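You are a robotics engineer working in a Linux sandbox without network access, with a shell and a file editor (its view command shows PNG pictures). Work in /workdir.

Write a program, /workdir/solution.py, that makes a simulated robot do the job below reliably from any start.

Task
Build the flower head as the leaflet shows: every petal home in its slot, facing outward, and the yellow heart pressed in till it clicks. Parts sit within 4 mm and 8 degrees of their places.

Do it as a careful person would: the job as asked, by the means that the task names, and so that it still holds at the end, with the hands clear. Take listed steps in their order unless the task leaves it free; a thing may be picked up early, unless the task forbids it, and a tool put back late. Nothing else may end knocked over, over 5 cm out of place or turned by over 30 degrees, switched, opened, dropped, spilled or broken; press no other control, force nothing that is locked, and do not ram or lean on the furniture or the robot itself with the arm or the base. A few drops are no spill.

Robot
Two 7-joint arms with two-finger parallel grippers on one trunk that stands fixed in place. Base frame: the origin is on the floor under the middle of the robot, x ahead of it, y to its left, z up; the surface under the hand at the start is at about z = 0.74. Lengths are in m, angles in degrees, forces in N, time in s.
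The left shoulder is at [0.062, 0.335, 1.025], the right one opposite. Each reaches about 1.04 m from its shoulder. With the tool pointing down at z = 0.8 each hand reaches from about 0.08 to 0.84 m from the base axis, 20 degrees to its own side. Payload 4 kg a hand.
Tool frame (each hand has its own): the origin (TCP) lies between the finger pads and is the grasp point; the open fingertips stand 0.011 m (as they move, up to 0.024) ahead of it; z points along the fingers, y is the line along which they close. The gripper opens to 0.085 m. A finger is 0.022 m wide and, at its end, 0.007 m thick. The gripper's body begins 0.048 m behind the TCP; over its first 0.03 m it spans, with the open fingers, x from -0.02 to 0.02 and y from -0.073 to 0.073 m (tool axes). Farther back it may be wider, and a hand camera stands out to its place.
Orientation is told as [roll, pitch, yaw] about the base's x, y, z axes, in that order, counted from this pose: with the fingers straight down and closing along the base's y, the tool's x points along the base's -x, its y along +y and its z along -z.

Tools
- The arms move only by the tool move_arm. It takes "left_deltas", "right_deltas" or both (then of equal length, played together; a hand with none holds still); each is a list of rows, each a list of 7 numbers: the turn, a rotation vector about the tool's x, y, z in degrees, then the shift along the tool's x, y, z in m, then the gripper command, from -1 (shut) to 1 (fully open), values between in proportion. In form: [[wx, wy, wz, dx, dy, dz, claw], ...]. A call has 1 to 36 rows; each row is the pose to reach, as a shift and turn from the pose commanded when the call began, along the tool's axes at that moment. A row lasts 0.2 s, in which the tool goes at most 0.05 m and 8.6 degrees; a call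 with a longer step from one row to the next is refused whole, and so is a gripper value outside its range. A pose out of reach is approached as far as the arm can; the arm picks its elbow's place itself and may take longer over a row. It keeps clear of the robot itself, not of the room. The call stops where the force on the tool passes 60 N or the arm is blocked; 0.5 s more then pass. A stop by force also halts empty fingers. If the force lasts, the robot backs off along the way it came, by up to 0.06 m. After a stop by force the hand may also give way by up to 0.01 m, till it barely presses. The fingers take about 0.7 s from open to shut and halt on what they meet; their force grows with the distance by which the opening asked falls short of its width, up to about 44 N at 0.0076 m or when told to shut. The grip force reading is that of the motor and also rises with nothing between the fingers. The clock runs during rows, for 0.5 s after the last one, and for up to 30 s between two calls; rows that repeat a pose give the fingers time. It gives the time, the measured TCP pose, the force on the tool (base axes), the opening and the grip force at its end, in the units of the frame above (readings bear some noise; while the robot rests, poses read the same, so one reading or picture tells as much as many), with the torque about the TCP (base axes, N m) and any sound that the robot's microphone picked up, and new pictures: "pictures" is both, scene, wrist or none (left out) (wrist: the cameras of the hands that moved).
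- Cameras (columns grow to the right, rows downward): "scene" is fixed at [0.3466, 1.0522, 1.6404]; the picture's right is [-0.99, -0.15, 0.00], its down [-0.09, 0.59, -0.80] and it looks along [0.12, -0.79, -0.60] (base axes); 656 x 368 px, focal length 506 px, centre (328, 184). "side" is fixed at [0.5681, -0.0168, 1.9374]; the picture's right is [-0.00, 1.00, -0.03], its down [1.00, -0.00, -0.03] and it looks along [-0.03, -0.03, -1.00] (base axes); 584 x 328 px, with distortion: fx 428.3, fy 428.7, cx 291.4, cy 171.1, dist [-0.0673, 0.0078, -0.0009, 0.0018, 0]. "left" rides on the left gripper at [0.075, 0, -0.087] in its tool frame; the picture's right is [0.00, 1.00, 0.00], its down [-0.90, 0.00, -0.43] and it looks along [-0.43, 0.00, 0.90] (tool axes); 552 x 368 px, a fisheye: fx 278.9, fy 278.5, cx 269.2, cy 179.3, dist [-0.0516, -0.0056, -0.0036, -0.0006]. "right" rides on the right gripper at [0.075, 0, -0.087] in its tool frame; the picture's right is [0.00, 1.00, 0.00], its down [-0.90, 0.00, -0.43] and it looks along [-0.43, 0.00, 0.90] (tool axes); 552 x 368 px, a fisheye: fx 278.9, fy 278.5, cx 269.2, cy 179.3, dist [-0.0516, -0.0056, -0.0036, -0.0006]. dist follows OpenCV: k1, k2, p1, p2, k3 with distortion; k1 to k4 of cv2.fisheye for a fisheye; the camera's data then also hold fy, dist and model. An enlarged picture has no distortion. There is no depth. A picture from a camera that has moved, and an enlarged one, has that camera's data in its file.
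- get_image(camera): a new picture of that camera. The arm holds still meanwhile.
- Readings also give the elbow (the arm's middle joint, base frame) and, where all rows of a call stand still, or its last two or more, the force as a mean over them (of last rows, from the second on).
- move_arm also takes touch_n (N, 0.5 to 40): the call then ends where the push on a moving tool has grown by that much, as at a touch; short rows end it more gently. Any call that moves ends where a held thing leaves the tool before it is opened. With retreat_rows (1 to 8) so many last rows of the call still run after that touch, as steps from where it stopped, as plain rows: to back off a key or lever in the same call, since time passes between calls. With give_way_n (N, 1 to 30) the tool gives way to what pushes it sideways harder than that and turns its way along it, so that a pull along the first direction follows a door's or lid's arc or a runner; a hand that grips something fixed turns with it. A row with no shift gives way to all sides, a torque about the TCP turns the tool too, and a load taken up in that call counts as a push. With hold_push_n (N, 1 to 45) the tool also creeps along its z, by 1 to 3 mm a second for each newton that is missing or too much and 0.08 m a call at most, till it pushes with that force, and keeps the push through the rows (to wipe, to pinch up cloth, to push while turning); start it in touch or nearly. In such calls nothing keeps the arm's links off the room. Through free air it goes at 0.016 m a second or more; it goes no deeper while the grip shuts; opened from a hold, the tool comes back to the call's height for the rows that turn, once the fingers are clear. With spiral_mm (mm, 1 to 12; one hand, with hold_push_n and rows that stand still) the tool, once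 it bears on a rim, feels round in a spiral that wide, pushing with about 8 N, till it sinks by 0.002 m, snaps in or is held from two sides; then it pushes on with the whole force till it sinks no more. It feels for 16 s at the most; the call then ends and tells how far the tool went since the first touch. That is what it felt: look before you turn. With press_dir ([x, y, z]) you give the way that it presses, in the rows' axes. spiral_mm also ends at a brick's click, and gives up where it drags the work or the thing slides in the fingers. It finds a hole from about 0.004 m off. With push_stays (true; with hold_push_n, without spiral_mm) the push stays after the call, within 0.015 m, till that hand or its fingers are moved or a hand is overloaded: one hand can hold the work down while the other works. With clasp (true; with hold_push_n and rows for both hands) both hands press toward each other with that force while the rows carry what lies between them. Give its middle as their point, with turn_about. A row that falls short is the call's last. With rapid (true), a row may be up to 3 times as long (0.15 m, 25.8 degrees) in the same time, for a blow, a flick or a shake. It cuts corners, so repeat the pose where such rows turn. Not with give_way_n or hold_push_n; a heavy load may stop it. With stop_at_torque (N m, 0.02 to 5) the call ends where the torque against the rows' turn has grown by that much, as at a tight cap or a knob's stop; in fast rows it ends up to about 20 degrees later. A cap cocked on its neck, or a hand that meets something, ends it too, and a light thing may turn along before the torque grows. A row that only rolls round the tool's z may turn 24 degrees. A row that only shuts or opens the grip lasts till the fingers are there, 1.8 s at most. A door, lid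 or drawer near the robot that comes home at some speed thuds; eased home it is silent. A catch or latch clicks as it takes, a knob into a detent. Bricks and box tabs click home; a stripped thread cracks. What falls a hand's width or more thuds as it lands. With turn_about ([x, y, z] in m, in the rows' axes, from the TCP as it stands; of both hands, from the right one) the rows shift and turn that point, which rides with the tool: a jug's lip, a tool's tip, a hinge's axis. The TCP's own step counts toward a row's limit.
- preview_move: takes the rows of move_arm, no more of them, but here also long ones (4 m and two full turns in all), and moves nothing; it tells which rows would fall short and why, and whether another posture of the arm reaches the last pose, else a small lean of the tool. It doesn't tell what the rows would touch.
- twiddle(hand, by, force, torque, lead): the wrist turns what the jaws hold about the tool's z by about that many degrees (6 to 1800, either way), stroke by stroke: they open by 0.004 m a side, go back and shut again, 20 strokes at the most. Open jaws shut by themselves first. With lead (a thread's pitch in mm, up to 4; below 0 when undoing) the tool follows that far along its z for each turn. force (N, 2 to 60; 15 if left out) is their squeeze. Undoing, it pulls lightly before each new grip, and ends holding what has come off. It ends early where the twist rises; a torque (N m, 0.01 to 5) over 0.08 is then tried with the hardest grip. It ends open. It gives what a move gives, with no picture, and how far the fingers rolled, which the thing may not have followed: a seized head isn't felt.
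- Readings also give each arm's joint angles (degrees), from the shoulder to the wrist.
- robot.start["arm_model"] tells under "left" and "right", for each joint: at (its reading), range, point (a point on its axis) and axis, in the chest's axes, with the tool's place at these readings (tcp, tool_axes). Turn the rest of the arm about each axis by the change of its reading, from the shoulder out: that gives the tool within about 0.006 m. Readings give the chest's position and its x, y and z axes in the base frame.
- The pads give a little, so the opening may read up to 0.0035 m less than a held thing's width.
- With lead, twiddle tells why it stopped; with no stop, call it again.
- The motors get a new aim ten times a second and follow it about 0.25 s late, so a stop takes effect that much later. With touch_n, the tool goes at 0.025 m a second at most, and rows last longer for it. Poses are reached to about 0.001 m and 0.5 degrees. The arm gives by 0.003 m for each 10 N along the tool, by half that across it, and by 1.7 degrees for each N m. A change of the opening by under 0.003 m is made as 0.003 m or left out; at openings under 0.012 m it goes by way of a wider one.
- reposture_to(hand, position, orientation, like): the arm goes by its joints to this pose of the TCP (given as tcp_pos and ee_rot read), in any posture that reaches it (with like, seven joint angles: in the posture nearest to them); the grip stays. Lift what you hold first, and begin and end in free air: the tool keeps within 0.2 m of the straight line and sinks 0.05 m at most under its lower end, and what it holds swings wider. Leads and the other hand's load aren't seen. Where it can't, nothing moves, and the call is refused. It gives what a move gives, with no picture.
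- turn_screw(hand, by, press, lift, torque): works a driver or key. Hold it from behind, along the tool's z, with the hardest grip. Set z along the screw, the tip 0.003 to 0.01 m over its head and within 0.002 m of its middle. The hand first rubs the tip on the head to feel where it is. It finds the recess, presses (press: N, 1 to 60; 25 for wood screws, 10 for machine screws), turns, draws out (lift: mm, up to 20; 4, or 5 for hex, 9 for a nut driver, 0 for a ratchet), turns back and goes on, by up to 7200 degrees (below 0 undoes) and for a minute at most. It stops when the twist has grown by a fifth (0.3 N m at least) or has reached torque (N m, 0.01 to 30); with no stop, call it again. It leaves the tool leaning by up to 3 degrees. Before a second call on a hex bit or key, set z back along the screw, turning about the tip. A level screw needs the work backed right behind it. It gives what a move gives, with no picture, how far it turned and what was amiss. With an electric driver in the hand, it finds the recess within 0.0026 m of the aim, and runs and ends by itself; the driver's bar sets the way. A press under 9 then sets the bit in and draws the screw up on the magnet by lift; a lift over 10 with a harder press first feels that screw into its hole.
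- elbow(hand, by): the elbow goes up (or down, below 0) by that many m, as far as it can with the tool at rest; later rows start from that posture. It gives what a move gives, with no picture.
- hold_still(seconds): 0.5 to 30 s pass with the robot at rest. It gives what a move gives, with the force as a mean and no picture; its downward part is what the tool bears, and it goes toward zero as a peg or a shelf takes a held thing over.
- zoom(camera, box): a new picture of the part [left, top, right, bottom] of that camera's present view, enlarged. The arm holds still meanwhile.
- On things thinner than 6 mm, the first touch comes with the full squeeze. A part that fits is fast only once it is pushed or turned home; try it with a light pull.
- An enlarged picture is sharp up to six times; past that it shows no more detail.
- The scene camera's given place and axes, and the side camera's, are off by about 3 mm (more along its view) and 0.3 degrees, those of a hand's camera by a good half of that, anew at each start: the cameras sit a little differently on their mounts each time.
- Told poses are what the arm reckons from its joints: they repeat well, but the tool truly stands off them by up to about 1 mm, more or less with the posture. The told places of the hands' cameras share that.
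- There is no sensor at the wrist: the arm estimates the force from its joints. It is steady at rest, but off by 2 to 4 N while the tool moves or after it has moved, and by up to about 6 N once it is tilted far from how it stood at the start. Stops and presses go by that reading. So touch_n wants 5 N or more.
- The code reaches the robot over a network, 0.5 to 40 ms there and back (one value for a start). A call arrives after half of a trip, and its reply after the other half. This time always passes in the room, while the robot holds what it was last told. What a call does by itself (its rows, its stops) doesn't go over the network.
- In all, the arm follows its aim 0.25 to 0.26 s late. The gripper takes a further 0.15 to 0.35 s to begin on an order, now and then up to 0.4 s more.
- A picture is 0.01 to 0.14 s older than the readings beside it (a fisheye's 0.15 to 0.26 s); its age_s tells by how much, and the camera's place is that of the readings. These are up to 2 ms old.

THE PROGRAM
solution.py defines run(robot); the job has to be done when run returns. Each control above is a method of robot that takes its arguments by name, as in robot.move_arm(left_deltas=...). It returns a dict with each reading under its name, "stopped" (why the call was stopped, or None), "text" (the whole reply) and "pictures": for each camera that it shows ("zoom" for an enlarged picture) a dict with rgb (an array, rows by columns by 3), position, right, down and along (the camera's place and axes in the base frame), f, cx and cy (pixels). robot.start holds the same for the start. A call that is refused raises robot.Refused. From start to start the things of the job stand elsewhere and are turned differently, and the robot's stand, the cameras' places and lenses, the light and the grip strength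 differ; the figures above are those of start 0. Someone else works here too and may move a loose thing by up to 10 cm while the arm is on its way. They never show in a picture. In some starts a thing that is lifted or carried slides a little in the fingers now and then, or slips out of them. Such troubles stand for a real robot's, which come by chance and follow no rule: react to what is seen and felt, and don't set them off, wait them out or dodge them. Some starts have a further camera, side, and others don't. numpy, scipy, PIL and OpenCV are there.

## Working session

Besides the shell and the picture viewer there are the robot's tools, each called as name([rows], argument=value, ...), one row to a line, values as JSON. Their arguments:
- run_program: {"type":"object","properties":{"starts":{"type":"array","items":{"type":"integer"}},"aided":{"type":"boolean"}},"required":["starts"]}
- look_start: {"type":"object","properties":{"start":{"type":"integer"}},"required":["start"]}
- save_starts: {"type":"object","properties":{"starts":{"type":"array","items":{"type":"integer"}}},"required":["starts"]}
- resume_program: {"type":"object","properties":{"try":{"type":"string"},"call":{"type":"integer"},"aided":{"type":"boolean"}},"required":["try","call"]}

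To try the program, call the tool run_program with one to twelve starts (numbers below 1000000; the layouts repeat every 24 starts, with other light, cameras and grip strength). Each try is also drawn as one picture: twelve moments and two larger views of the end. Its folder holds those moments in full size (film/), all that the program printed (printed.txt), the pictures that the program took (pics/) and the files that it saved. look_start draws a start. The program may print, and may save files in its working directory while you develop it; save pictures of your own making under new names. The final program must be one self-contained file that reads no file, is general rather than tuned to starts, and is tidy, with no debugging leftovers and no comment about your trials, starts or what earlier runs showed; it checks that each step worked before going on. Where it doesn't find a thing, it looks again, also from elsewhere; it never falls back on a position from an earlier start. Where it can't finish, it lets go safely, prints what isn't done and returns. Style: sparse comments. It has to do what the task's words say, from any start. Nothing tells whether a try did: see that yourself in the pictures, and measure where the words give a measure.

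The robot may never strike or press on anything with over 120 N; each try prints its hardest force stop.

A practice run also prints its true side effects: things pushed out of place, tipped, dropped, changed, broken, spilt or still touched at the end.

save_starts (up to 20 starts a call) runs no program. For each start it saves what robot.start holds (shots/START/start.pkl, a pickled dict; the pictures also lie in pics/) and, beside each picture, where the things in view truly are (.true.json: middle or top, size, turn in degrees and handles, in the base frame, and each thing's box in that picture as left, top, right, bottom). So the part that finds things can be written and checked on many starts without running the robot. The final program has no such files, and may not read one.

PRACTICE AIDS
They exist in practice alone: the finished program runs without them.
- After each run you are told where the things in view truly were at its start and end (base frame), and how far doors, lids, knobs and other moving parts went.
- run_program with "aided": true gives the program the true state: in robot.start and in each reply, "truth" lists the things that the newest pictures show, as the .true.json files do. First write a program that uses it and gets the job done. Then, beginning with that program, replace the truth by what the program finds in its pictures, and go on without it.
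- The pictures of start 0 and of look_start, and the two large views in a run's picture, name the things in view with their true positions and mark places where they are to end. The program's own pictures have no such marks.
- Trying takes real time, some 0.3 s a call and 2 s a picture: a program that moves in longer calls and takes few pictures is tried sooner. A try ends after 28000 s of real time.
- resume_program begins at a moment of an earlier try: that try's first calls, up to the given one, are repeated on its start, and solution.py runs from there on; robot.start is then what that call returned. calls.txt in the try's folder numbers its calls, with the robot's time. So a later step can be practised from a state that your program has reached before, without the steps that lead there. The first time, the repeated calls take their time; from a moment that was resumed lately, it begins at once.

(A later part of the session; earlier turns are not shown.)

```bash
cd /workdir; cat src/a_shapes.py src/b_vision.py
```

```text
"""Builds the flower head: large, medium and small petals into the hub, then the heart."""
from collections import Counter
from contextlib import suppress
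from copy import copy
from dataclasses import dataclass, replace
from functools import cache, cached_property
from itertools import product

import cv2
import numpy as np
from numpy.linalg import inv, norm
from scipy.ndimage import distance_transform_edt, gaussian_filter1d, uniform_filter
from scipy.spatial import cKDTree
from scipy.spatial.transform import Rotation

MM = 0.001
UP = np.array([0.0, 0.0, 1.0])
TABLE_Z, BOARD_Z = 0.74, 0.749
HUB, LARGE, MEDIUM, SMALL, HEART = -1, 0, 1, 2, 3
NAMES = ("large petal", "medium petal", "small petal", "heart")

# Per kind of part: number of seats, their radius, height over the hub's foot and first bearing.
RINGS = ((7, 0.058, 0.0755, 0), (6, 0.041, 0.0815, 30), (5, 0.024, 0.0875, 0), (1, 0, 0.0875, 0))

# A petal's origin is its shoulder; z runs up the block, x toward the blade. In tenths of a mm.
BLADE_OUTLINES = (
    """69,-38,82 105,-55,108 138,-93,136 168,-134,161 193,-176,185 216,-220,209 238,-263,231
    259,-307,254 280,-350,276 304,-378,297 344,-395,320 385,-413,340 426,-431,353 467,-449,358
    493,-432,355 521,-416,354 551,-400,353 579,-382,353 606,-364,353 625,-347,353 643,-329,353
    661,-294,352 677,-258,347 700,-240,344 722,-222,341 741,-201,335 754,-184,330 766,-150,320
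    763,-124,313 762,-105,310 767,-76,307 792,-41,310 797,-21,313 802,-2,317 793,34,323
    780,53,326 768,71,328 763,108,330 768,145,328 756,181,325 729,213,323 705,233,322
    680,254,323 664,290,331 646,325,344 628,344,351 609,362,357 583,379,362 557,396,367
    529,412,368 500,428,370 471,447,372 437,433,365 403,418,353 371,404,337 339,391,319
    308,378,299 283,346,277 255,293,248 229,239,219 201,186,191 171,136,163 140,93,136
    106,54,108 69,36,81""",
    """44,-33,124 81,-53,167 102,-84,201 120,-117,232 138,-155,263 154,-194,295 169,-234,327
    183,-274,358 199,-312,390 230,-332,424 268,-351,459 309,-373,491 351,-395,513 394,-373,519
    437,-351,529 482,-323,539 498,-308,543 515,-293,547 533,-262,549 549,-229,547 582,-204,552
    600,-186,551 619,-164,549 630,-133,540 627,-101,530 632,-68,527 642,-53,531 653,-37,537
    660,-19,541 664,-1,546 656,32,550 633,64,548 628,97,549 632,130,550 626,147,547 619,164,543
    594,193,535 572,210,530 550,228,524 535,260,530 518,290,539 501,306,543 484,322,545
    455,340,545 429,356,544 393,374,537 354,394,531 311,372,501 270,351,467 232,332,429
    202,312,394 183,267,355 166,220,317 148,174,279 128,128,242 105,87,204 83,53,169 58,35,133""",
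    """65,-50,164 80,-75,201 92,-104,236 102,-135,273 110,-169,313 116,-204,355 122,-238,397
    139,-253,436 161,-267,480 184,-283,520 211,-301,557 257,-278,581 302,-254,609 334,-227,629
    349,-204,635 363,-178,638 393,-155,653 415,-129,658 424,-106,653 425,-59,638 444,-28,658
    450,-3,669 444,23,670 428,48,662 424,72,661 426,99,663 417,124,654 395,149,636 365,173,615
    341,218,623 326,233,623 310,247,621 277,266,609 246,281,593 216,298,576 189,281,535
    165,265,490 143,251,445 125,237,403 120,207,364 114,176,326 107,144,288 97,113,250 84,80,209
    67,50,167""",
)
BLADE_RIBS = ("30,0,60 210,0,162 397,0,245 593,0,300 800,0,315",
              "30,0,110 173,0,250 324,0,368 486,0,469 662,0,545",
              "30,0,90 117,0,232 216,0,387 326,0,533 448,0,668")
LYING_PITCH, SEATED_PITCH = (31, 47, 64, 80.6), (2.2, 2.2, 3.2, 0)


# ---------------------------------------------------------------- geometry

def shift(x=0.0, y=0.0, z=0.0):
    pose = np.eye(4)
    pose[:3, 3] = x, y, z
    return pose


def turn(axes, *degrees):
    pose = np.eye(4)
    pose[:3, :3] = Rotation.from_euler(axes, [degrees], degrees=True).as_matrix()[0]
    return pose


def apply(pose, points):
    return np.asarray(points) @ pose[:3, :3].T + pose[:3, 3]


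def moved(pose, offset, twist=(0, 0, 0)):
    """The pose shifted, and turned about its own origin, along the base's axes."""
    out = pose.copy()
    out[:3, 3] += offset
    out[:3, :3] = Rotation.from_rotvec(twist).as_matrix() @ pose[:3, :3]
    return out


def difference(start, end):
    """Shift and rotation vector from one pose to another, along the base's axes."""
    twist = Rotation.from_matrix(end[:3, :3] @ start[:3, :3].T).as_rotvec()
    return np.r_[end[:3, 3] - start[:3, 3], twist]


def apart(a, b):
    delta = difference(a, b)
    return norm(delta[:3]), np.degrees(norm(delta[3:]))


def unit(vectors):
    return vectors / np.maximum(norm(vectors, axis=-1, keepdims=True), 1e-12)


def grid(*axes):
    return np.stack(np.meshgrid(*axes, indexing="ij"), -1)


def thin(points, cell):
    keys = np.round(points / cell).astype(np.int64) @ [1, 1 << 16, 1 << 32]
    return points[np.unique(keys, return_index=True)[1]]


def skin(mesh, spacing):
    """Points spread over a surface that is given as rows of vertices."""
    for axis in (0, 1):
        mesh = np.moveaxis(mesh, axis, 0)
        strips = [np.linspace(a, b, int(norm(b - a, axis=1).max() / spacing) + 2)
                  for a, b in zip(mesh, mesh[1:])]
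        mesh = np.moveaxis(np.concatenate(strips), 0, axis)
    return thin(mesh.reshape(-1, 3), spacing)


def circle(radius, z, count=24):
    angle = np.arange(count) * 2 * np.pi / count
    return np.c_[radius * np.cos(angle), radius * np.sin(angle), np.full(count, z)]


def rectangle(half_x, half_y, z):
    return np.array([[1, 1, 1], [-1, 1, 1], [-1, -1, 1], [1, -1, 1]]) * [half_x, half_y, z]


def seat(kind, index):
    count, radius, height, bearing = RINGS[kind]
    return turn("z", bearing + 360 * index / count) @ shift(radius, 0, height)


class Shape:
    """Convex cells for drawing, edges for fitting and a point cloud for clearance checks."""

    def __init__(self, kind, spacing=2.5 * MM):
        self.kind, self.spacing = kind, spacing
        self.cells = []
        self.edges = np.zeros((0, 5, 3))  # two ends, two face normals, the way into the body
        self.edge_colours = np.zeros(0, str)
        self.cloud = np.zeros((0, 3))

    def add_edges(self, colour, *columns):
        rows = np.stack(np.broadcast_arrays(*columns), -2).reshape(-1, 5, 3)
        self.edges = np.concatenate([self.edges, rows])
        self.edge_colours = np.r_[self.edge_colours, [colour] * len(rows)]

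    def add_solid(self, rings, colour, sharp=True):
        rings = np.array(rings) * MM
        ahead = np.roll(rings, -1, 1)
        self.cells.append((colour, rings.reshape(-1, 3)))
        closed = np.concatenate([rings[:1] * [0, 0, 1], rings, rings[-1:] * [0, 0, 1]])
        closed = np.concatenate([closed, closed[:, :1]], 1)
        self.cloud = np.r_[self.cloud, skin(closed, self.spacing)]
        if sharp:
            sides = unit(np.cross(ahead[:-1] - rings[:-1], rings[1:] - rings[:-1]))
            cap = np.broadcast_to(UP, rings[:1].shape)
            below, above = np.concatenate([-cap, sides]), np.concatenate([sides, cap])
            behind = np.roll(sides, 1, 1)
            self.add_edges(colour, rings, ahead, below, above, -below - above)
            self.add_edges(colour, rings[:-1], rings[1:], sides, behind, -sides - behind)

    def add_opening(self, place, outline):
        outline = apply(place, outline * MM)
        ahead = np.roll(outline, -1, 0)
        self.add_edges("green", outline, ahead, UP, -UP, np.cross(ahead - outline, UP))


def table_of(text):
    return np.array([row.split(",") for row in text.split()], float) * 0.1 * MM


def petal_shape(kind):
    shape = Shape(kind)
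    half = 7 - kind
    shape.add_solid([rectangle(3.1, 6.4, 0), rectangle(3.1, 6.4, 19.9)], "petal")
    shape.add_solid([rectangle(1.3, half - 1.3, -16), rectangle(2.5, half, -13),
                     rectangle(2.5, half, 0)], "petal")
    outline, rib = table_of(BLADE_OUTLINES[kind]), table_of(BLADE_RIBS[kind])
    outline = np.r_[[rib[0] - [0, 3 * MM, 0]], outline, [rib[0] + [0, 3 * MM, 0]]]
    axis = unit(rib[-1] - rib[0])
    spine = np.stack([np.interp(outline @ axis, rib @ axis, column) for column in rib.T], 1)
    halfway = spine + (outline - spine) * [0.33, 0.5, 0.33]
    mesh = np.stack([spine, halfway, outline])
    for row, i in product(range(2), range(len(outline) - 1)):
        shape.cells.append(("petal", mesh[row:row + 2, i:i + 2].reshape(4, 3)))
    rim, inward = outline[1:-1], (halfway - outline)[1:-1]
    shape.add_edges("petal", rim[:-1], rim[1:], UP, -UP, inward[:-1] + inward[1:])
    blade = skin(mesh, shape.spacing)
    shape.cloud = np.r_[shape.cloud, blade]
    shape.middle = blade.mean(0)
    root = rib[0] + (rib[1] - rib[0]) * 1.5 * MM / (rib[1, 0] - rib[0, 0]) + [0, 6.4 * MM, 0]
    flare = outline[outline[:, 1] > 0][-8 + kind // 2]
    ends = np.array([flare, [*flare[:2], rib[1, 2]]])
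    neck = skin(np.array([[root, root + 2 * MM * UP], ends[::-1]]), MM)
    shape.neck = np.r_[neck, neck * [1, -1, 1]]  # a wedge that would slide out of the pads
    inside = thin(shape.cloud[shape.cloud[:, 2] > 0], 9 * MM)
    around = rim + 5 * MM * unit(rim - shape.middle)
    shape.probes = [("petal", inside, 1.0), ("petal", thin(around[4:-4], 6 * MM), -0.7)]
    return shape


def heart_shape():
    """The origin is the shoulder between pin and neck; z runs toward the head."""
    shape = Shape(HEART)
    shape.add_solid([circle(4.2, -13.8), circle(4.9, -11.8), circle(4.9, 0)], "green")
    shape.add_solid([circle(7.9, 0), circle(7.9, 22)], "green")
    stem = thin(shape.cloud, 6 * MM)
    shape.add_solid([circle(18, 22), circle(19.3, 34)], "yellow")
    shape.add_solid([circle(19.3, 33), circle(20.5, 42), circle(21, 51)], "yellow", sharp=False)
    shape.middle = np.array([0, 0, 35 * MM])
    head = np.concatenate([circle(12, z, 8) for z in (25, 35, 45)]) * MM
    shape.probes = [("yellow", head, 0.6), ("green", stem * [0.5, 0.5, 1], 0.4)]
    return shape


def hub_shape():
    shape = Shape(HUB, 4 * MM)
    for radius, low, high in ((67, 0, 75.5), (49, 75.5, 81.5), (32, 81.5, 87.5)):
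        shape.add_solid([circle(radius, low), circle(radius, high)], "green", sharp=False)
    for kind in (LARGE, MEDIUM, SMALL):
        for index in range(RINGS[kind][0]):
            shape.add_opening(seat(kind, index), rectangle(3.8, 8.3 - kind, 0))
    shape.add_opening(seat(HEART, 0), circle(6.15, 0, 12))
    shape.middle = np.array([0, 0, RINGS[MEDIUM][2]])
    return shape


SHAPES = [petal_shape(LARGE), petal_shape(MEDIUM), petal_shape(SMALL), heart_shape(), hub_shape()]


@dataclass(eq=False)
class Thing:
    kind: int
    pose: np.ndarray
    sunk: bool = False  # its tang or pin is hidden in a slot
    held: bool = False
    cleared: bool = False  # it lies where the flower won't shut it in

    @property
    def shape(self):
        return SHAPES[self.kind]

    @property
    def middle(self):
        return apply(self.pose, self.shape.middle)

    @property
    def cloud(self):
        return apply(self.pose, self.shape.cloud)


@cache
def gripper_boxes(opening):
    """Centres, half sizes and axes of boxes round the gripper, in the tool frame."""
    pad = opening / MM / 2
    lean = np.arcsin((pad - 5.7) / 57.5)
    joint = np.array([pad + 7.5, 57.5 * np.cos(lean) - 77.5])
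    tip, crank = joint[1] + 44.5, np.radians(40.1) - lean
    knuckle = np.array([30.6 + 31.5 * np.cos(crank) + 3.7 * np.sin(crank),
                        -83.5 + 31.5 * np.sin(crank) - 3.7 * np.cos(crank)])
    bars = [((pad + 3.75, tip), (pad + 3.75, tip - 38), 3.75, 11),
            ((pad + 7, tip - 19), (pad + 7, joint[1] - 6), 6.5, 8),
            (joint + [0, 5], (13.2, -77.5), 6, 19.5), (joint + [0, -1], joint + [23, -7], 7, 13.5),
            (joint + [18, -2], knuckle, 6, 13.5), (knuckle + [5, 0], (30.6, -83.5), 7, 13)]
    boxes = []
    for (a, b, thick, wide), side in product(bars, (1, -1)):
        a, b = np.multiply(a, [side, 1]), np.multiply(b, [side, 1])
        y, z = unit(b - a)
        boxes.append((np.r_[0, (a + b) / 2], (wide, thick, norm(b - a) / 2),
                      [[1, 0, 0], [0, z, y], [0, -y, z]]))
    level = np.eye(3)
    boxes += [((0, 0, -80), (30, 42, 15), level), ((0, 0, -120), (38, 38, 25), level),
              ((81.4, 0, -100.5), (16, 16, 15), turn("y", -25.4)[:3, :3]),
              ((55, 0, -112), (20, 8, 5), level), ((-45, 0, -102), (12, 16, 14), level),
              ((12, 0, -160), (58, 46, 15), level), ((0, 0, -250), (46, 46, 105), level)]
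    centres, halves, axes = (np.array(column, float) for column in zip(*boxes))
    return centres * MM, halves * MM, axes


@cache
def box_points(opening, steps):
    centres, halves, axes = gripper_boxes(opening)
    lattice = grid(*[np.linspace(-1, 1, steps)] * 3).reshape(-1, 3)
    return centres[:, None] + (lattice * halves[:, None]) @ axes.transpose(0, 2, 1)


# ---------------------------------------------------------------- pictures

PALENESS = (0, 0.21, 0.47, 1)  # the bounds of the shades of large, medium and small petals
GLARE = 227  # from this level on a colour may be clipped


def white_balance(rgb):
    """Gains that take the colour cast off the lightest things in view: table and leaflet."""
    pixels = cv2.GaussianBlur(rgb, (0, 0), 2).reshape(-1, 3)
    white = np.median(pixels[pixels[:, 2] >= np.percentile(pixels[:, 2], 95)], 0)
    return (white[1] / white).astype(np.float32)


class View:
    """A picture with its camera, its colour maps and the robot's own parts that it shows."""

    def __init__(self, picture, mount, gains, grippers=(), links=()):
        self.picture, self.mount, self.gains = picture, mount, gains
        self.grippers, self.links = grippers, links
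        self.size = picture["rgb"].shape[:2]
        self.focal = np.array([picture["f"], picture.get("fy", picture["f"])])
        self.centre = np.array([picture["cx"], picture["cy"]]) - 0.5
        self.fisheye = picture.get("model") == "fisheye"
        self.told = shift(*picture["position"])
        u, _, vt = np.linalg.svd(np.c_[picture["right"], picture["down"], picture["along"]])
        self.told[:3, :3] = u @ vt
        self.drawn = {}

    @property
    def camera(self):
        return self.told @ self.mount

    @property
    def eye(self):
        return self.camera[:3, 3]

    def project(self, points):
        camera = self.camera
        local = (points - camera[:3, 3]) @ camera[:3, :3]
        flat, depth = local[..., :2], local[..., 2:]
        if not self.fisheye:
            return np.clip(flat / np.maximum(depth, 1e-4) * self.focal + self.centre, -9e3, 9e3)
        radius = np.maximum(norm(flat, axis=-1, keepdims=True), 1e-9)
        angle = np.arctan2(radius, depth)
        bend = np.polyval([*self.picture["dist"][::-1], 1], np.minimum(angle, 1.2) ** 2)
        return flat * (angle * bend / radius) * self.focal + self.centre

    def scale(self, point):
        """Pixels to the metre at that point."""
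        return self.focal[0] / norm(point - self.eye)

    def sees(self, point):
        return bool(sample(self.clear, self.project(point)))

    @cached_property
    def colours(self):
        red, green, blue = cv2.split(self.picture["rgb"] * self.gains)
        return {"petal": (red + blue) / 2 - green, "pale": (green + blue) / 2,
                "green": green - (red + blue) / 2, "yellow": 0.55 * green - blue}

    def channels(self):
        """Red, green and blue without grain and cast, and where they are washed out."""
        smooth = cv2.GaussianBlur(self.picture["rgb"].astype(np.float32), (0, 0), 0.7)
        glare = smooth[..., :2].max(2) > GLARE
        return *cv2.split(np.where(glare[..., None], smooth, smooth * self.gains)), glare

    @cached_property
    def masks(self):
        red, green, blue, glare = self.channels()
        warm, cool = np.log((red + 8) / (green + 8)), np.log((blue + 8) / (green + 8))
        masks = {"petal": (warm + 0.8 * cool > 0.22) & (warm > 0.15) & (red > 52)
                 | glare & (warm + cool > 0.07) & (cool > 0.02),
                 "green": (warm < -0.3) & (cool < -0.15) & (green > 32),
                 "yellow": (cool + 1.5 * np.abs(warm) < -0.38) & (np.abs(warm) < 0.3)
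                 | (cool < -1.5) & (np.abs(warm - 0.2) < 0.65),
                 "wood": (np.abs(warm - 0.22) < 0.17) & (np.abs(cool + 0.42) < 0.27) & (red > 82)
                 | glare & (np.abs(warm) < 0.15) & (np.abs(cool + 0.25) < 0.125),
                 "grey": (np.abs(warm) < 0.16) & (np.abs(cool - 0.04) < 0.165) & (green > 67)}
        return {name: mask.astype(np.uint8) for name, mask in masks.items()}

    @cached_property
    def paleness(self):
        red, green, blue, _ = self.channels()
        ratios = (green + blue) / (2 * red + 1 + 8 * (red - 245).clip(0))
        return cv2.erode(ratios * self.masks["petal"], np.ones((3, 3)))

    @cached_property
    def shades(self):
        """The kind of part that each pixel's colour points to; the petals grow paler inward."""
        kinds = np.digitize(self.paleness, PALENESS[1:-1]).astype(np.uint8)
        return np.maximum(kinds, HEART * cv2.erode(self.masks["yellow"], np.ones((3, 3))))

    @cached_property
    def clear(self):
        """Where the picture shows the room and not the robot or the lens's border."""
        return self.beside(self.grippers)

    def beside(self, grippers):
        hidden = np.zeros(self.size, np.uint8)
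        camera = self.camera
        for tool, opening in grippers:
            for box in apply(tool, box_points(opening, 3)):
                box = box[(box - camera[:3, 3]) @ camera[:3, 2] > 12 * MM]
                if len(box) > 2:
                    fill(hidden, self.project(box))
        for point in self.links:
            if (point - camera[:3, 3]) @ camera[:3, 2] > 0.03:
                fill(hidden, self.project(point + circle(0.05, 0, 8) @ camera[:3, :3].T))
        if self.fisheye:
            pixels = grid(*map(np.arange, self.size))[..., ::-1]
            hidden[norm((pixels - self.centre) / self.focal, axis=2) > 0.96] = 1
        return 1 - cv2.dilate(hidden, np.ones((7, 7)), borderValue=1)

    def blocked(self, points):
        """Whether a gripper stands between the camera and each of the points."""
        hit = np.zeros(len(points), bool)
        for tool, opening in self.grippers:
            centres, halves, axes = gripper_boxes(opening)
            start, end = ((apply(inv(tool), at) - centres[:, None]) @ axes
                          for at in (points, [self.eye]))
            walls = np.multiply.outer((-1, 1), halves[:, None] + 2 * MM)
            near, far = np.sort((walls - start) / (end - start + 1e-12), 0)
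            hit |= (near.max(2).clip(0) < far.min(2).clip(max=0.85)).any(0)
        return hit

    def draw(self, thing, colour=None):
        """The mask of the thing, or of its cells of one colour."""
        key = thing.kind, thing.sunk, colour, thing.pose.tobytes(), self.mount.tobytes()
        if key not in self.drawn:
            if len(self.drawn) > 45:
                self.drawn.clear()
            cells = [cell for shade, cell in thing.shape.cells if colour in (None, shade)
                     and not (thing.sunk and cell[:, 2].max() <= 0)]
            pixels = self.project(apply(thing.pose, np.concatenate(cells)))
            mask, first = np.zeros(self.size, np.uint8), 0
            if (pixels.max(0) > 0).all() and (pixels.min(0) < self.size[::-1]).all():
                for cell in cells:
                    fill(mask, pixels[first:first + len(cell)])
                    first += len(cell)
            self.drawn[key] = np.packbits(mask, axis=1)
        return np.unpackbits(self.drawn[key], axis=1, count=self.size[1])

    def cover(self, things):
        mask = np.zeros(self.size, np.uint8)
        for thing in things:
            mask |= self.draw(thing)
        return mask


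def fill(mask, pixels):
    cv2.fillConvexPoly(mask, cv2.convexHull((pixels * 16).astype(np.int32)), 1, shift=4)


def sample(image, pixels):
    column, row = np.moveaxis(np.rint(pixels).astype(int), -1, 0)
    inside = (row >= 0) & (row < image.shape[0]) & (column >= 0) & (column < image.shape[1])
    return image[row * inside, column * inside] * inside


def grow(mask, pixels):
    return cv2.dilate(mask, np.ones((2 * int(pixels) + 1,) * 2, np.uint8))


def find_edges(image, pixels, normals, reach):
    """How far along each normal the image falls most steeply; nan where it doesn't."""
    steps = np.arange(-reach - 3, reach + 3.01, 0.5)
    lines = (pixels[:, None] + steps[:, None] * normals[:, None]).astype(np.float32)
    values = cv2.remap(image, lines, None, cv2.INTER_LINEAR, borderMode=cv2.BORDER_REPLICATE)
    slope = -2 * gaussian_filter1d(values, 2, axis=1, order=1)
    before, here, after = slope[:, 5:-7], slope[:, 6:-6], slope[:, 7:-5]
    steps = steps[6:-6]
    merit = here * (here >= before) * (here > after) * np.exp(-0.7 * (steps / (reach + 1)) ** 2)
    best = np.arange(len(pixels)), merit.argmax(1)
    bend = np.minimum(before[best] - 2 * here[best] + after[best], -1e-6)
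    offset = steps[best[1]] + np.clip(0.25 * (before[best] - after[best]) / bend, -0.5, 0.5)
    return np.where((merit[best] > 0) & (here[best] > 3), offset, np.nan)


class Sight:
    """What one view can tell about one thing among others."""

    def __init__(self, view, thing, others):
        self.view = view
        self.scale = view.scale(thing.middle)
        low = BOARD_Z + 0.06
        darker = [o for o in others if HUB < o.kind < thing.kind < HEART]
        front = [o for o in others if o.kind >= thing.kind or (thing.held and o in darker)
                 or (thing.middle[2] < low and (thing.kind == HEART or o.middle[2] > low))]
        clear = view.beside(()) if thing.held else view.clear
        self.free = clear & (1 - grow(view.cover(front), 1 + self.scale * MM))
        self.behind = view.cover([o for o in darker if o not in front])

    def edges(self, thing, reach):
        """Outline points, their pixel gain for a shift, and the offset of the edge seen there."""
        view, shape, axes = self.view, thing.shape, thing.pose[:3, :3]
        a, b, face, other_face, inward = shape.edges.transpose(1, 0, 2)
        toward = apply(inv(thing.pose), view.eye) - a
        outline = (toward * face).sum(1) * (toward * other_face).sum(1) <= 0
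        if thing.sunk:
            outline &= np.minimum(a[:, 2], b[:, 2]) >= 0
        counts = np.clip(norm(b - a, axis=1) / max(3 / self.scale, 1.5 * MM), 1, 12).astype(int)
        counts *= outline
        which = np.repeat(np.arange(len(a)), counts)
        share = (np.arange(len(which)) - (np.cumsum(counts) - counts)[which] + 0.5) / counts[which]
        points = apply(thing.pose, a[which] + share[:, None] * (b - a)[which])
        pixels = view.project(points)
        gains = (view.project(points[:, None] + 1e-5 * np.eye(3)) - pixels[:, None]) / 1e-5
        along = unit(np.einsum("ni,nij->nj", (b - a)[which] @ axes.T, gains))
        normals = along[:, ::-1] * [1, -1]
        gains = np.einsum("nij,nj->ni", gains, normals)
        sign = -np.sign((gains * (inward[which] @ axes.T)).sum(1))[:, None]
        normals, gains = normals * sign, gains * sign
        outside = pixels + normals * (2 + 0.4 * MM * self.scale)
        keep = sample(self.free, outside) & sample(self.free, pixels - 2 * normals) > 0
        if thing.kind != HUB:
            keep &= sample(view.draw(thing), outside) == 0
        if thing.held:
            keep &= ~view.blocked(points)
        colours = np.where(sample(self.behind, outside), "pale", shape.edge_colours[which])
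        offsets = np.full(len(points), np.nan)
        for colour in set(colours[keep]):
            chosen = keep & (colours == colour)
            offsets[chosen] = find_edges(view.colours[colour], pixels[chosen], normals[chosen],
                                         int(np.clip(reach * self.scale, 2, 45)))
        return points[keep], gains[keep], offsets[keep]


@dataclass
class Match:
    support: float  # share of the outline that lies on an edge in the pictures
    count: float


def fit(thing, views, others, leeway, reaches, axes=np.eye(3), slop=0.7, mount=None, riders=()):
    """Moves the thing till its outline lies on the edges in the views.

    leeway: how far it may be off along and about the axes (mm, degrees). reaches: the search
    width of each round (mm). slop: how far each camera may be off (mm). A mount that is given
    is corrected too. The outlines of riders, which sit loosely on the thing, count less."""
    if not views:
        return Match(0.0, 0)
    sights = [(n, member, Sight(view, member, [o for o in others if o is not member]))
              for (n, view), member in product(enumerate(views), (thing, *riders))]
    sigma = np.r_[np.multiply(leeway[:3], MM), np.radians(leeway[3:]), [2 * MM] * 3, [0.003] * 3,
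                  np.repeat(np.broadcast_to(slop, len(views)), 3) * MM]
    whiten = np.diag(1 / sigma)
    whiten[:6, :6] = whiten[:6, :6] @ np.kron(np.eye(2), axes.T)
    prior, start, drift = whiten.T @ whiten, thing.pose, np.zeros(len(sigma))
    for reach in np.multiply(reaches, MM):
        rows, offsets, blurs, trusts = [], [], [], []
        for n, member, sight in sights:
            own, rides = slice(12 + 3 * n, 15 + 3 * n), member is not thing
            pose = moved(thing.pose, drift[own])
            seen = replace(member, pose=pose @ inv(start) @ member.pose if rides else pose)
            points, gains, offset = sight.edges(seen, reach + rides * MM)
            row = np.zeros((len(points), len(sigma)))
            row[:, :6] = np.c_[gains, np.cross(points - pose[:3, 3], gains)]
            row[:, own] = gains
            if mount is not None:
                frame, rays = sight.view.camera[:3, :3], points - sight.view.eye
                row[:, 6:12] = -np.c_[gains @ frame, np.cross(rays, gains) @ frame]
            rows.append(row)
            offsets.append(offset)
            blurs.append(np.full(len(points), 0.45 + (0.25 + 0.5 * rides) * MM * sight.scale))
            trusts.append(np.full(len(points), 0.2 if rides else 1.0))
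        rows, offsets, blurs, trusts = map(np.concatenate, (rows, offsets, blurs, trusts))
        count, found = trusts.sum(), ~np.isnan(offsets)
        rows, offsets = rows[found] / blurs[found, None], offsets[found] / blurs[found]
        drift[:6] = difference(start, thing.pose)
        if mount is not None:
            drift[6:12] = difference(np.eye(4), mount)
        step = np.zeros(len(sigma))
        for slack in (4, 2, 1, 1):
            misses = offsets - rows @ step
            weights = 0.5 * trusts[found] / (1 + (misses / max(1, slack * reach / (5 * MM))) ** 2)
            normal = rows.T @ (rows * weights[:, None]) + prior
            step = np.linalg.solve(normal, rows.T @ (weights * offsets) - prior @ drift)
        drift += step
        thing.pose = moved(thing.pose, step[:3], step[3:6])
        if mount is not None:
            mount[:] = mount @ moved(np.eye(4), step[6:9], step[9:12])
    hits = trusts[found] @ (np.abs(offsets - rows @ step) < 1.3)
    return Match(hits / max(count, 12), count)


def filled(thing, views, others):
    """The share of the thing's visible area that has its colour."""
    right = total = 0.0
    for view in views:
        free = Sight(view, thing, others).free
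        weight = 1 / view.scale(thing.middle) ** 2
        for colour in {shade for shade, _ in thing.shape.cells}:
            area = cv2.erode(view.draw(thing, colour), np.ones((3, 3))) & free
            shown = view.masks[colour] if thing.kind < HEART else (
                view.masks["green"] | view.masks["yellow"])
            right += weight * cv2.countNonZero(area & shown)
            total += weight * cv2.countNonZero(area)
    return right / max(total, 1e-4)
```

```bash
cd /workdir; cat src/c_world.py
```

```text
# ---------------------------------------------------------------- finding things

BOARD_HALF = np.array([0.1825, 0.4425])
STAND_HEIGHT, BRINK = 0.0165, 0.14
STANDS = np.array([  # on the board, from its middle (mm): petals' stands, then the heart's
    *product((-112, 1, 114), (324, 418)), (114, 230), *product((26, 126), (-179, -268, -357)),
    *product((-61,), (-191, -271, -351)), (-136, -231), (-136, -311), (-100, 204)]) * MM
STAND_KINDS = np.repeat((LARGE, MEDIUM, SMALL, HEART), [ring[0] for ring in RINGS]).tolist()
LEAFLET_HALF_WIDTH, LEAFLET_LENGTH, LEAFLET_LEAN = 0.21, 0.308, 30
LEAFLET_DRAWINGS = (("green", 152, 210, 32), ("petal", 50, 205, 36), ("petal", -50, 205, 38),
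                    ("petal", -151, 205, 38), ("petal", 151, 68, 35), ("petal", 26, 85, 48),
                    ("petal", -126, 72, 47))
AREA_X, AREA_Y = (0.17, 1.0), (-0.7, 0.7)
ERECT = 0.9  # least upward or downward part of the axis of a heart that counts as standing


def agreement(views, images, points, least=1):
    """The mean of the images at these points, over the views that see them."""
    total, count = np.zeros((2, *points.shape[:-1]), np.float32)
    for view, image in zip(views, images):
        pixels = view.project(points)
        seen = sample(view.clear, pixels)
        total += seen * sample(image, pixels)
        count += seen
    return total / np.maximum(count, least)


def climb(score, start, steps, rounds=4):
    """Grid search round the best so far, with ever finer steps."""
    best = np.array(start, float)
    pattern = grid(*[np.arange(-2, 3)] * len(best)).reshape(-1, len(best))
    for n in range(rounds):
        options = best + pattern * steps / 2 ** n
        scores = score(options)
        best = options[scores.argmax()]
    return best, scores.max()


def placed(options, points):
    """The points, for each option of x, y and bearing in degrees."""
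    angle = np.radians(options[:, 2:])
    x, y, z = points.T
    return np.stack([options[:, :1] + x * np.cos(angle) - y * np.sin(angle),
                     options[:, 1:2] + x * np.sin(angle) + y * np.cos(angle), z + 0 * angle], -1)


def probe_score(views, probes, options):
    return sum(weight * agreement(views, [v.masks[colour] for v in views],
                                  placed(options, points)).mean(1)
               for colour, points, weight in probes)


def find_board(views):
    plane = grid(np.arange(*AREA_X, 0.005), np.arange(*AREA_Y, 0.005), [BOARD_Z])[:, :, 0]
    wood = agreement(views, [v.masks["wood"] - 0.5 * v.masks["grey"] for v in views], plane)
    share = uniform_filter(wood, tuple((BOARD_HALF / 0.0025).astype(int)), mode="constant")
    if share.max() < 0.3:
        return None
    probes = []
    for margin, weight in ((-6, 1), (-2, 1), (2, -1), (6, -1)):
        corners = rectangle(*(BOARD_HALF + margin * MM), BOARD_Z)
        probes.append(("wood", np.linspace(corners, np.roll(corners, 1, 0), 30).reshape(-1, 3),
                       weight))
    start = [*plane.reshape(-1, 3)[share.argmax(), :2], 0]
    (x, y, bearing), _ = climb(lambda o: probe_score(views, probes, o), start, (0.005, 0.005, 2))
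    return shift(x, y, BOARD_Z) @ turn("z", bearing)


def find_leaflet(views, board):
    """The frame of the sheet behind the board: y along its lower edge, z up its face."""
    sheet = shift(z=TABLE_Z) @ turn("y", LEAFLET_LEAN)
    probes, blank = [], []
    for colour, y, z, radius in LEAFLET_DRAWINGS:
        ring = [(circle(r, 0, 8)[:, ::-1] + [0, y, z]) * MM for r in (radius - 9, radius + 16)]
        probes.append((colour, apply(sheet, ring[0]), 1 / 7))
        blank.append(apply(sheet, ring[1]))
    probes.append(("grey", np.concatenate(blank), 1))
    options = grid(board[0, 3] + np.arange(0.17, 0.35, 0.015),
                   board[1, 3] + np.arange(-0.24, 0.25, 0.02), np.arange(-24, 25, 6)).reshape(-1, 3)
    starts = options[np.argsort(-probe_score(views, probes, options))[:3]]
    (x, y, bearing), score = max((climb(lambda o: probe_score(views, probes, o), start,
                                        (0.008, 0.008, 3), 3) for start in starts),
                                 key=lambda found: found[1])
    return shift(x, y) @ turn("z", bearing) @ sheet if score > 1.1 else None


def resting(kind, attitude):
    """The part in that attitude with its lowest point at height 0 and its middle at x = y = 0."""
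    shape = SHAPES[kind]
    x, y, _ = apply(attitude, shape.middle)
    return shift(-x, -y, -apply(attitude, shape.cloud)[:, 2].min()) @ attitude


def attitudes(kind, unusual):
    lying = LYING_PITCH[kind]
    if kind == HEART:
        return [turn("y", pitch) for pitch in ((30, 55, 105, 135, 180) if unusual else (0, lying))]
    if not unusual:
        return [turn("y", pitch) for pitch in (2.5, *range(lying + 17, 10, -17))]
    return [turn("XY", roll, pitch) for roll in (-70, -35, 0, 35, 70)
            for pitch in range(0, 360, 30 if abs(roll) < 50 else 60)]


def best_views(views, point, things=()):
    """The views that see the point: first near and steep ones, with no thing in the way."""
    def rank(view):
        covered = sample(view.cover(things), view.project(point))
        return norm(view.eye - point) / unit(view.eye - point)[2] ** 2 * (1 + 3 * covered)

    return sorted((view for view in views if view.sees(point)), key=rank)[:7]


def off_shade(thing, views):
    """Whether what shows in a petal's place has the shade of another size."""
    if thing.kind == HEART:
        return False
    points = apply(thing.pose, thing.shape.probes[0][1])
    ratios = np.concatenate([sample(view.paleness, view.project(points)) for view in views])
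    low, high = PALENESS[thing.kind:thing.kind + 2]
    return ratios.any() and not low < np.median(ratios[ratios > 0]) < high + 0.05


class World:
    """What is known of the table: fixed things, the hub, seated parts and loose parts."""

    def __init__(self):
        self.board = self.leaflet = self.hub = None
        self.seated, self.loose = {}, []
        self.attempts = Counter()  # for each seat and each place on the board
        room = grid(*(np.arange(*span, 0.02) for span in ((0.2, 1), (-0.8, 0.8), (0.86, 1.01))))
        self.clutter = room[room[..., 2] < 0.87 + (room[..., 0] - 0.62).clip(0)]

    @property
    def things(self):
        return [self.hub, *self.seated.values(), *self.loose] if self.hub else []

    def others(self, thing):
        return [other for other in self.things if other is not thing]

    def seat_pose(self, kind, index):
        return self.hub.pose @ seat(kind, index)

    def seated_part(self, kind, index):
        return Thing(kind, self.seat_pose(kind, index) @ turn("y", SEATED_PITCH[kind]), sunk=True)

    def free_seats(self, kind):
        return [index for index in range(RINGS[kind][0]) if (kind, index) not in self.seated]

    def missing(self):
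        counts = Counter(thing.kind for thing in self.things)
        return [kind for kind, ring in enumerate(RINGS) if counts[kind] < ring[0]]

    def off_board(self, points):
        """How far the points lie beyond the board's edge; negative on the board."""
        return (np.abs(apply(inv(self.board), points)[..., :2]) - BOARD_HALF).max(-1)

    def brink(self, points):
        """How far the points lie in the strip along the board's front, where the table ends."""
        return np.maximum(0, BRINK - BOARD_HALF[0] - apply(inv(self.board), points)[..., 0])

    def floor(self, points):
        return np.where(self.off_board(points) < 2 * MM, BOARD_Z, TABLE_Z)

    def stand_places(self):
        return apply(self.board, np.c_[STANDS, np.full(len(STANDS), STAND_HEIGHT)])

    def fixed_cloud(self):
        if self.board is None:
            return self.clutter
        stand = skin(np.array([rectangle(half, half * 0.66, z)[[0, 1, 2, 3, 0]] for half, z in (
            (0.016, 0), (0.016, STAND_HEIGHT), (0, STAND_HEIGHT))]), 3 * MM)
        ring = skin(np.array([circle(radius, z) for radius, z in (
            (0.0145, 0), (0.0145, STAND_HEIGHT), (0, STAND_HEIGHT))]), 3 * MM)
        pieces = [(ring if n == len(STANDS) else stand) + [x, y, 0]
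                  for n, (x, y) in enumerate(STANDS, 1)]
        corners = rectangle(*BOARD_HALF, 0)
        pieces.append(np.linspace(corners, np.roll(corners, 1, 0), 200).reshape(-1, 3))
        pieces = [apply(self.board, np.concatenate(pieces)), self.clutter]
        if self.leaflet is not None:
            half = LEAFLET_HALF_WIDTH + 0.012
            face = grid([-0.008], np.arange(-half, half + MM, 0.012),
                        np.linspace(0.01, LEAFLET_LENGTH + 0.012, 28)).reshape(-1, 3)
            face = apply(self.leaflet, face)
            sides = [face[rows] * [1, 1, share] + UP * TABLE_Z * (1 - share)
                     for rows in (slice(28), slice(-28, None)) for share in np.arange(0, 1, 0.06)]
            pieces += [face, *sides]
        return np.concatenate(pieces)

    def hide_leaflet(self, views):
        if self.leaflet is None:
            return
        face = grid([0], np.linspace(-1, 1, 9) * (LEAFLET_HALF_WIDTH - 0.01),
                    np.linspace(0.015, LEAFLET_LENGTH, 7))[0]
        for view in views:
            mask, points = np.zeros(view.size, np.uint8), apply(self.leaflet, face)
            ahead = (points - view.eye) @ view.camera[:3, 2] > 0.02
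            pixels = view.project(points)
            for i, j in product(range(8), range(6)):
                if ahead[i:i + 2, j:j + 2].all():
                    fill(mask, pixels[i:i + 2, j:j + 2].reshape(4, 2))
            view.clear &= 1 - mask

    def place_hub(self, pose):
        for thing in self.seated.values():
            thing.pose = pose @ inv(self.hub.pose) @ thing.pose
        self.hub.pose = pose

    def match_hub(self, views, others, leeway, reaches, **options):
        """The hub's pose by its slots and by the petals that were seated last, and its merit."""
        hub, seated = replace(self.hub), list(self.seated.values())
        riders = [thing for thing in seated if thing.kind < HEART][-7:]
        match = fit(hub, views, [*seated, *others], leeway, reaches, riders=riders, **options)
        return hub.pose, match

    def fit_hub(self, views, others=(), mount=None):
        """Refines the hub's pose; False, with nothing changed, where it isn't there."""
        pose, match = self.match_hub(views, others, (5, 5, 0.3, 0.1, 0.1, 2), (5, 3, 2, 1, 1),
                                     mount=mount)
        if match.support > 0.55:
            self.place_hub(pose)
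        return match.support > 0.55

    def hub_seeds(self, views):
        """Likely places of the hub: by its green or, once petals hide that, by their middle."""
        top, blur = RINGS[SMALL][2] + BOARD_Z, 4 if self.seated else 12
        masks = [view.masks["green"] for view in views]
        if not self.free_seats(MEDIUM):
            top, blur = top + 0.03, 20
            masks = [view.masks["green"] | view.masks["petal"] for view in views]
        plane = grid(np.arange(*AREA_X, 0.003), np.arange(*AREA_Y, 0.003), [top])[:, :, 0]
        field = cv2.GaussianBlur(agreement(views, masks, plane, min(2, len(views))), (0, 0), blur)
        field *= self.off_board(plane) < 0.02
        for _ in range(3):
            seed = plane.reshape(-1, 3)[field.argmax()]
            field[norm(plane - seed, axis=2) < 0.03] = 0
            yield seed

    def find_hub(self, views):
        probes = []
        for kind in (LARGE, MEDIUM, SMALL, HEART):
            free = [seat(kind, index) for index in self.free_seats(kind)]
            if free:
                rims = [apply(pose, circle(9.5 * MM, BOARD_Z, 4) @ turn("z", 45)[:3, :3])
                        for pose in free]
                slots = [apply(pose, [[0, y * MM, BOARD_Z] for y in (-4, 0, 4)]) for pose in free]
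                probes += [("green", np.concatenate(slots), -1), ("green", np.concatenate(rims), 1),
                           ("petal", np.concatenate(slots), -1)]
        for (kind, index), thing in self.seated.items():
            probes += [(colour, apply(seat(kind, index), points[::3]) + UP * BOARD_Z, weight / 3)
                       for colour, points, weight in thing.shape.probes]
        probes = [(colour, np.concatenate([p for c, p, w in probes if (c, w) == (colour, weight)]),
                   weight * sum((c, w) == (colour, weight) for c, _, w in probes))
                  for colour, weight in dict.fromkeys((c, w) for c, _, w in probes)]
        found = []
        for seed in self.hub_seeds(views):
            near = [view for view in views if view.sees(seed)]
            near = sorted(near, key=lambda view: -unit(view.eye - seed)[2])[:3]
            if not near:
                break
            steps = np.arange(-0.012, 0.0121, 0.004)
            options = grid(seed[0] + steps, seed[1] + steps, np.arange(0, 360, 4)).reshape(-1, 3)
            for start in options[np.argsort(-probe_score(near, probes, options))[:3]]:
                found.append(climb(lambda o: probe_score(near, probes, o), start,
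                                   (0.002, 0.002, 2), 2))
        before = self.hub
        for (x, y, bearing), _ in sorted(found, key=lambda entry: -entry[1])[:3]:
            self.hub = self.hub or Thing(HUB, np.eye(4))
            was = self.hub.pose
            self.place_hub(shift(x, y, BOARD_Z) @ turn("z", bearing))
            if self.fit_hub(best_views(views, self.hub.middle)):
                return True
            self.place_hub(was)
        self.hub = before
        return False

    def evidence(self, views, colour, known, kinds):
        """1 where the colour shows unexplained, 0.5 where a known thing may hide it.

        Where only one kind is sought, its shade also counts on top of the rings under it."""
        images = []
        for view in views:
            hidden = grow(view.cover([t for t in known if t.kind != HUB]), 1)
            if len(kinds) == 1:
                others = [t for t in known if t.kind >= kinds[0] or t in self.loose]
                hidden &= grow(view.cover(others), 1) | (view.shades != kinds[0])
            shown = view.masks[colour].astype(np.float32)
            shown[(view.draw(self.hub) > 0) & (shown == 0)] = 0.3
            images.append(np.where(hidden, np.float32(0.5), shown))
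        return images

    def guesses(self, views, seed, kinds, known, unusual):
        """The likeliest poses of a part whose middle lies near the seed."""
        step = np.array([3, 3, 4]) * MM
        base = float(self.floor(seed))
        levels = [base] if seed[2] < BOARD_Z + 0.075 else np.arange(-0.045, 0, 0.012) + seed[2]
        low = np.r_[seed[:2] - 36 * step[:2], levels[0] - 2 * step[2]]
        space = low + grid(np.arange(73), np.arange(73), np.arange(40)) * step
        strides = np.array([73 * 40, 40, 1])
        colours = {colour for kind in kinds for colour, _, _ in SHAPES[kind].probes}
        fields = {colour: agreement(views, self.evidence(views, colour, known, kinds), space)
                  for colour in colours}
        nudges = grid(np.arange(-6, 7, 2), np.arange(-6, 7, 2), [0]).reshape(-1, 3)
        bearings = np.c_[np.tile(seed[:2], (24, 1)), np.arange(24) * 15]
        found = []
        for kind, level in product(kinds, levels):
            for attitude in attitudes(kind, unusual):
                pose = shift(z=level) @ resting(kind, attitude)
                scores = 0
                for colour, points, weight in SHAPES[kind].probes:
                    cells = np.rint((placed(bearings, apply(pose, points)) - low) / step) @ strides
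                    cells = cells.astype(int)[:, None] + (nudges @ strides)[:, None]
                    scores = scores + weight * fields[colour].take(cells, mode="clip").mean(2)
                best = scores.max(1)
                peaks = np.flatnonzero((best >= np.roll(best, 1)) & (best >= np.roll(best, -1)))
                for n in peaks[np.argsort(-best[peaks])[:2]]:
                    x, y = seed[:2] + (nudges[scores[n].argmax()] * step)[:2]
                    thing = Thing(kind, shift(x, y) @ turn("z", 15 * n) @ pose)
                    found.append((best[n] - 0.25 * off_shade(thing, views), thing))
        return [thing for _, thing in sorted(found, key=lambda entry: -entry[0])]

    def in_slot(self, thing):
        slots = [self.seat_pose(thing.kind, index)[:3, 3] for index in self.free_seats(thing.kind)]
        gap = norm(np.array([*self.stand_places(), *slots]) - thing.pose[:3, 3], axis=1).min()
        return thing.pose[2, 2] > 0.95 and gap < 0.012

    def fit_part(self, thing, views, others, reaches, leeway=(10, 10, 6, 15, 15, 15)):
        """Refines a part's pose and tells how well the pictures bear it out, from 0 to 1."""
        thing.sunk = thing.sunk or self.in_slot(thing)
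        match = fit(thing, views, others, leeway, reaches)
        x, y, z = thing.pose[:3, 2]
        if thing.kind == HEART and abs(z) < ERECT:
            thing.pose = shift(*thing.pose[:3, 3]) @ turn(
                "ZY", *np.degrees([np.arctan2(y, x), np.arccos(z)]))
        if match.count < 20 or min(thing.pose[2, 3], thing.middle[2] + 0.01) < TABLE_Z - 3 * MM:
            return 0.0
        return match.support * filled(thing, views, others) ** 2

    def identify(self, views, seed, kinds, known):
        near = [t for t in known if norm(t.middle - seed) < 0.25]
        views = best_views(views, seed, near)[:4]
        best, best_score = None, 0.45
        for unusual in (False, True) if views else ():
            for thing in self.guesses(views, seed, kinds, near, unusual)[:8]:
                score = self.fit_part(thing, views, near, (9, 7, 5, 3, 2, 2))
                lift = thing.cloud[:, 2].min() - TABLE_Z
                if self.off_board(thing.middle) > 0.06 and lift > 0.015:
                    continue  # nothing there for it to lie on
                score *= 1 - 0.35 * off_shade(thing, views)
                if score > best_score:
                    best, best_score = thing, score
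                if best_score > 0.85:
                    return best
            if best_score > 0.7:
                break
        return best

    def find_parts(self, views):
        """Lists the loose parts anew; returns the places of unexplained colour near the board."""
        self.loose, unexplained = [], []
        for kind, place in zip(STAND_KINDS, self.stand_places()):
            pose = moved(self.board @ turn("ZY", -90, 2.5), place - self.board[:3, 3])
            thing = Thing(kind, pose, True)
            near = best_views(views, thing.middle)
            if near and filled(thing, near, self.things) > 0.6 and self.fit_part(
                    thing, near, self.things, (5, 3, 2, 2), (4, 4, 2, 3, 3, 3)) > 0.6:
                self.loose.append(thing)
        step = 0.005
        space = grid(np.arange(*AREA_X, step), np.arange(*AREA_Y, step),
                     np.arange(0.757, 0.93, 0.014))
        from_hub = norm(space[..., :2] - self.hub.pose[:2, 3], axis=-1)
        usable = (space[..., 2] < 0.835) | (from_hub < 0.15)
        pixels = [np.rint(view.project(space[usable])).astype(np.int16) for view in views]
        seen = np.array([sample(view.clear, at) for view, at in zip(views, pixels)])
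        for kinds in ([HEART], [LARGE, MEDIUM, SMALL], [MEDIUM], [SMALL]):
            colour, tried = SHAPES[kinds[0]].probes[0][0], np.zeros(space.shape[:2], bool)
            for _ in range(40):
                if len(kinds) == 1 and kinds[0] not in self.missing():
                    break
                images = self.evidence(views, colour, self.things, kinds)
                values = np.array([sample(image, at) for image, at in zip(images, pixels)]) * seen
                fresh = (values == 1).sum(0)
                field = np.zeros(usable.shape, np.float32)
                field[usable] = fresh * (fresh >= 2) * (values.sum(0) >= 0.62 * seen.sum(0)) * (
                    ((values == 0) & seen).sum(0) <= 0.2 * seen.sum(0))
                depth = distance_transform_edt(field.max(2) > 0) * ~tried
                if depth.max() * step < 0.011:
                    break
                depth += cv2.GaussianBlur(depth, (0, 0), 2)
                i, j = np.unravel_index(np.argmax(depth * ~tried), depth.shape)
                column = field[max(i - 3, 0):i + 4, max(j - 3, 0):j + 4].sum((0, 1))
                seed = space[i, j, column.argmax()]
                tried |= norm(space[:, :, 0, :2] - seed[:2], axis=2) < 0.02
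                thing = self.identify(views, seed, kinds, self.things)
                if thing:
                    self.loose.append(thing)
                else:
                    unexplained.append((seed, kinds))
        for thing in list(self.loose):
            near = best_views(views, thing.middle)
            if self.fit_part(thing, near, self.others(thing), (3, 2, 2)) < 0.4:
                self.loose.remove(thing)
                unexplained.append((thing.middle, [thing.kind]))
        self.settle_board()
        return sorted(((place, kinds) for place, kinds in unexplained
                       if self.off_board(place) < (0.1 if place[2] < BOARD_Z + 0.04 else 0)),
                      key=lambda entry: max(0, self.off_board(entry[0])))

    def settle_board(self):
        """Standing petals show more exactly than the board's edges where the stands are."""
        feet = np.array([t.pose[:3, 3] for t in self.loose if t.sunk and t.kind != HEART])
        if len(feet) < 4:
            return
        for _ in range(2):
            stands = self.stand_places()
            misses = feet - stands[norm(feet[:, None] - stands, axis=2).argmin(1)]
            arms = np.cross(UP, feet - misses - self.board[:3, 3])
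            rows = np.c_[np.tile(np.eye(2), (len(feet), 1)), arms[:, :2].ravel()]
            x, y, angle = np.linalg.solve(rows.T @ rows + 0.01 * np.eye(3),
                                          rows.T @ misses[:, :2].ravel())
            self.board = moved(self.board, (x, y, 0), angle * UP)

    def find_clutter(self, views, spared):
        """Other things on the table; seen from one side, they may seem to reach over parts."""
        space = grid(np.arange(AREA_X[0], 1.1, 0.01), np.arange(-0.85, 0.75, 0.01),
                     np.arange(0.775, 1.04, 0.012))
        images = [grow(view.masks["petal"] | view.masks["green"], 2)
                  & (1 - grow(view.cover(self.things), 5)) for view in views]
        solid = agreement(views, images, space, 3) > 0.85
        solid = np.maximum.accumulate(solid[..., ::-1], 2)[..., ::-1]
        for part in self.loose:
            solid &= norm((space - part.middle)[..., :2], axis=-1) >= spared
        self.clutter = space[solid]
```

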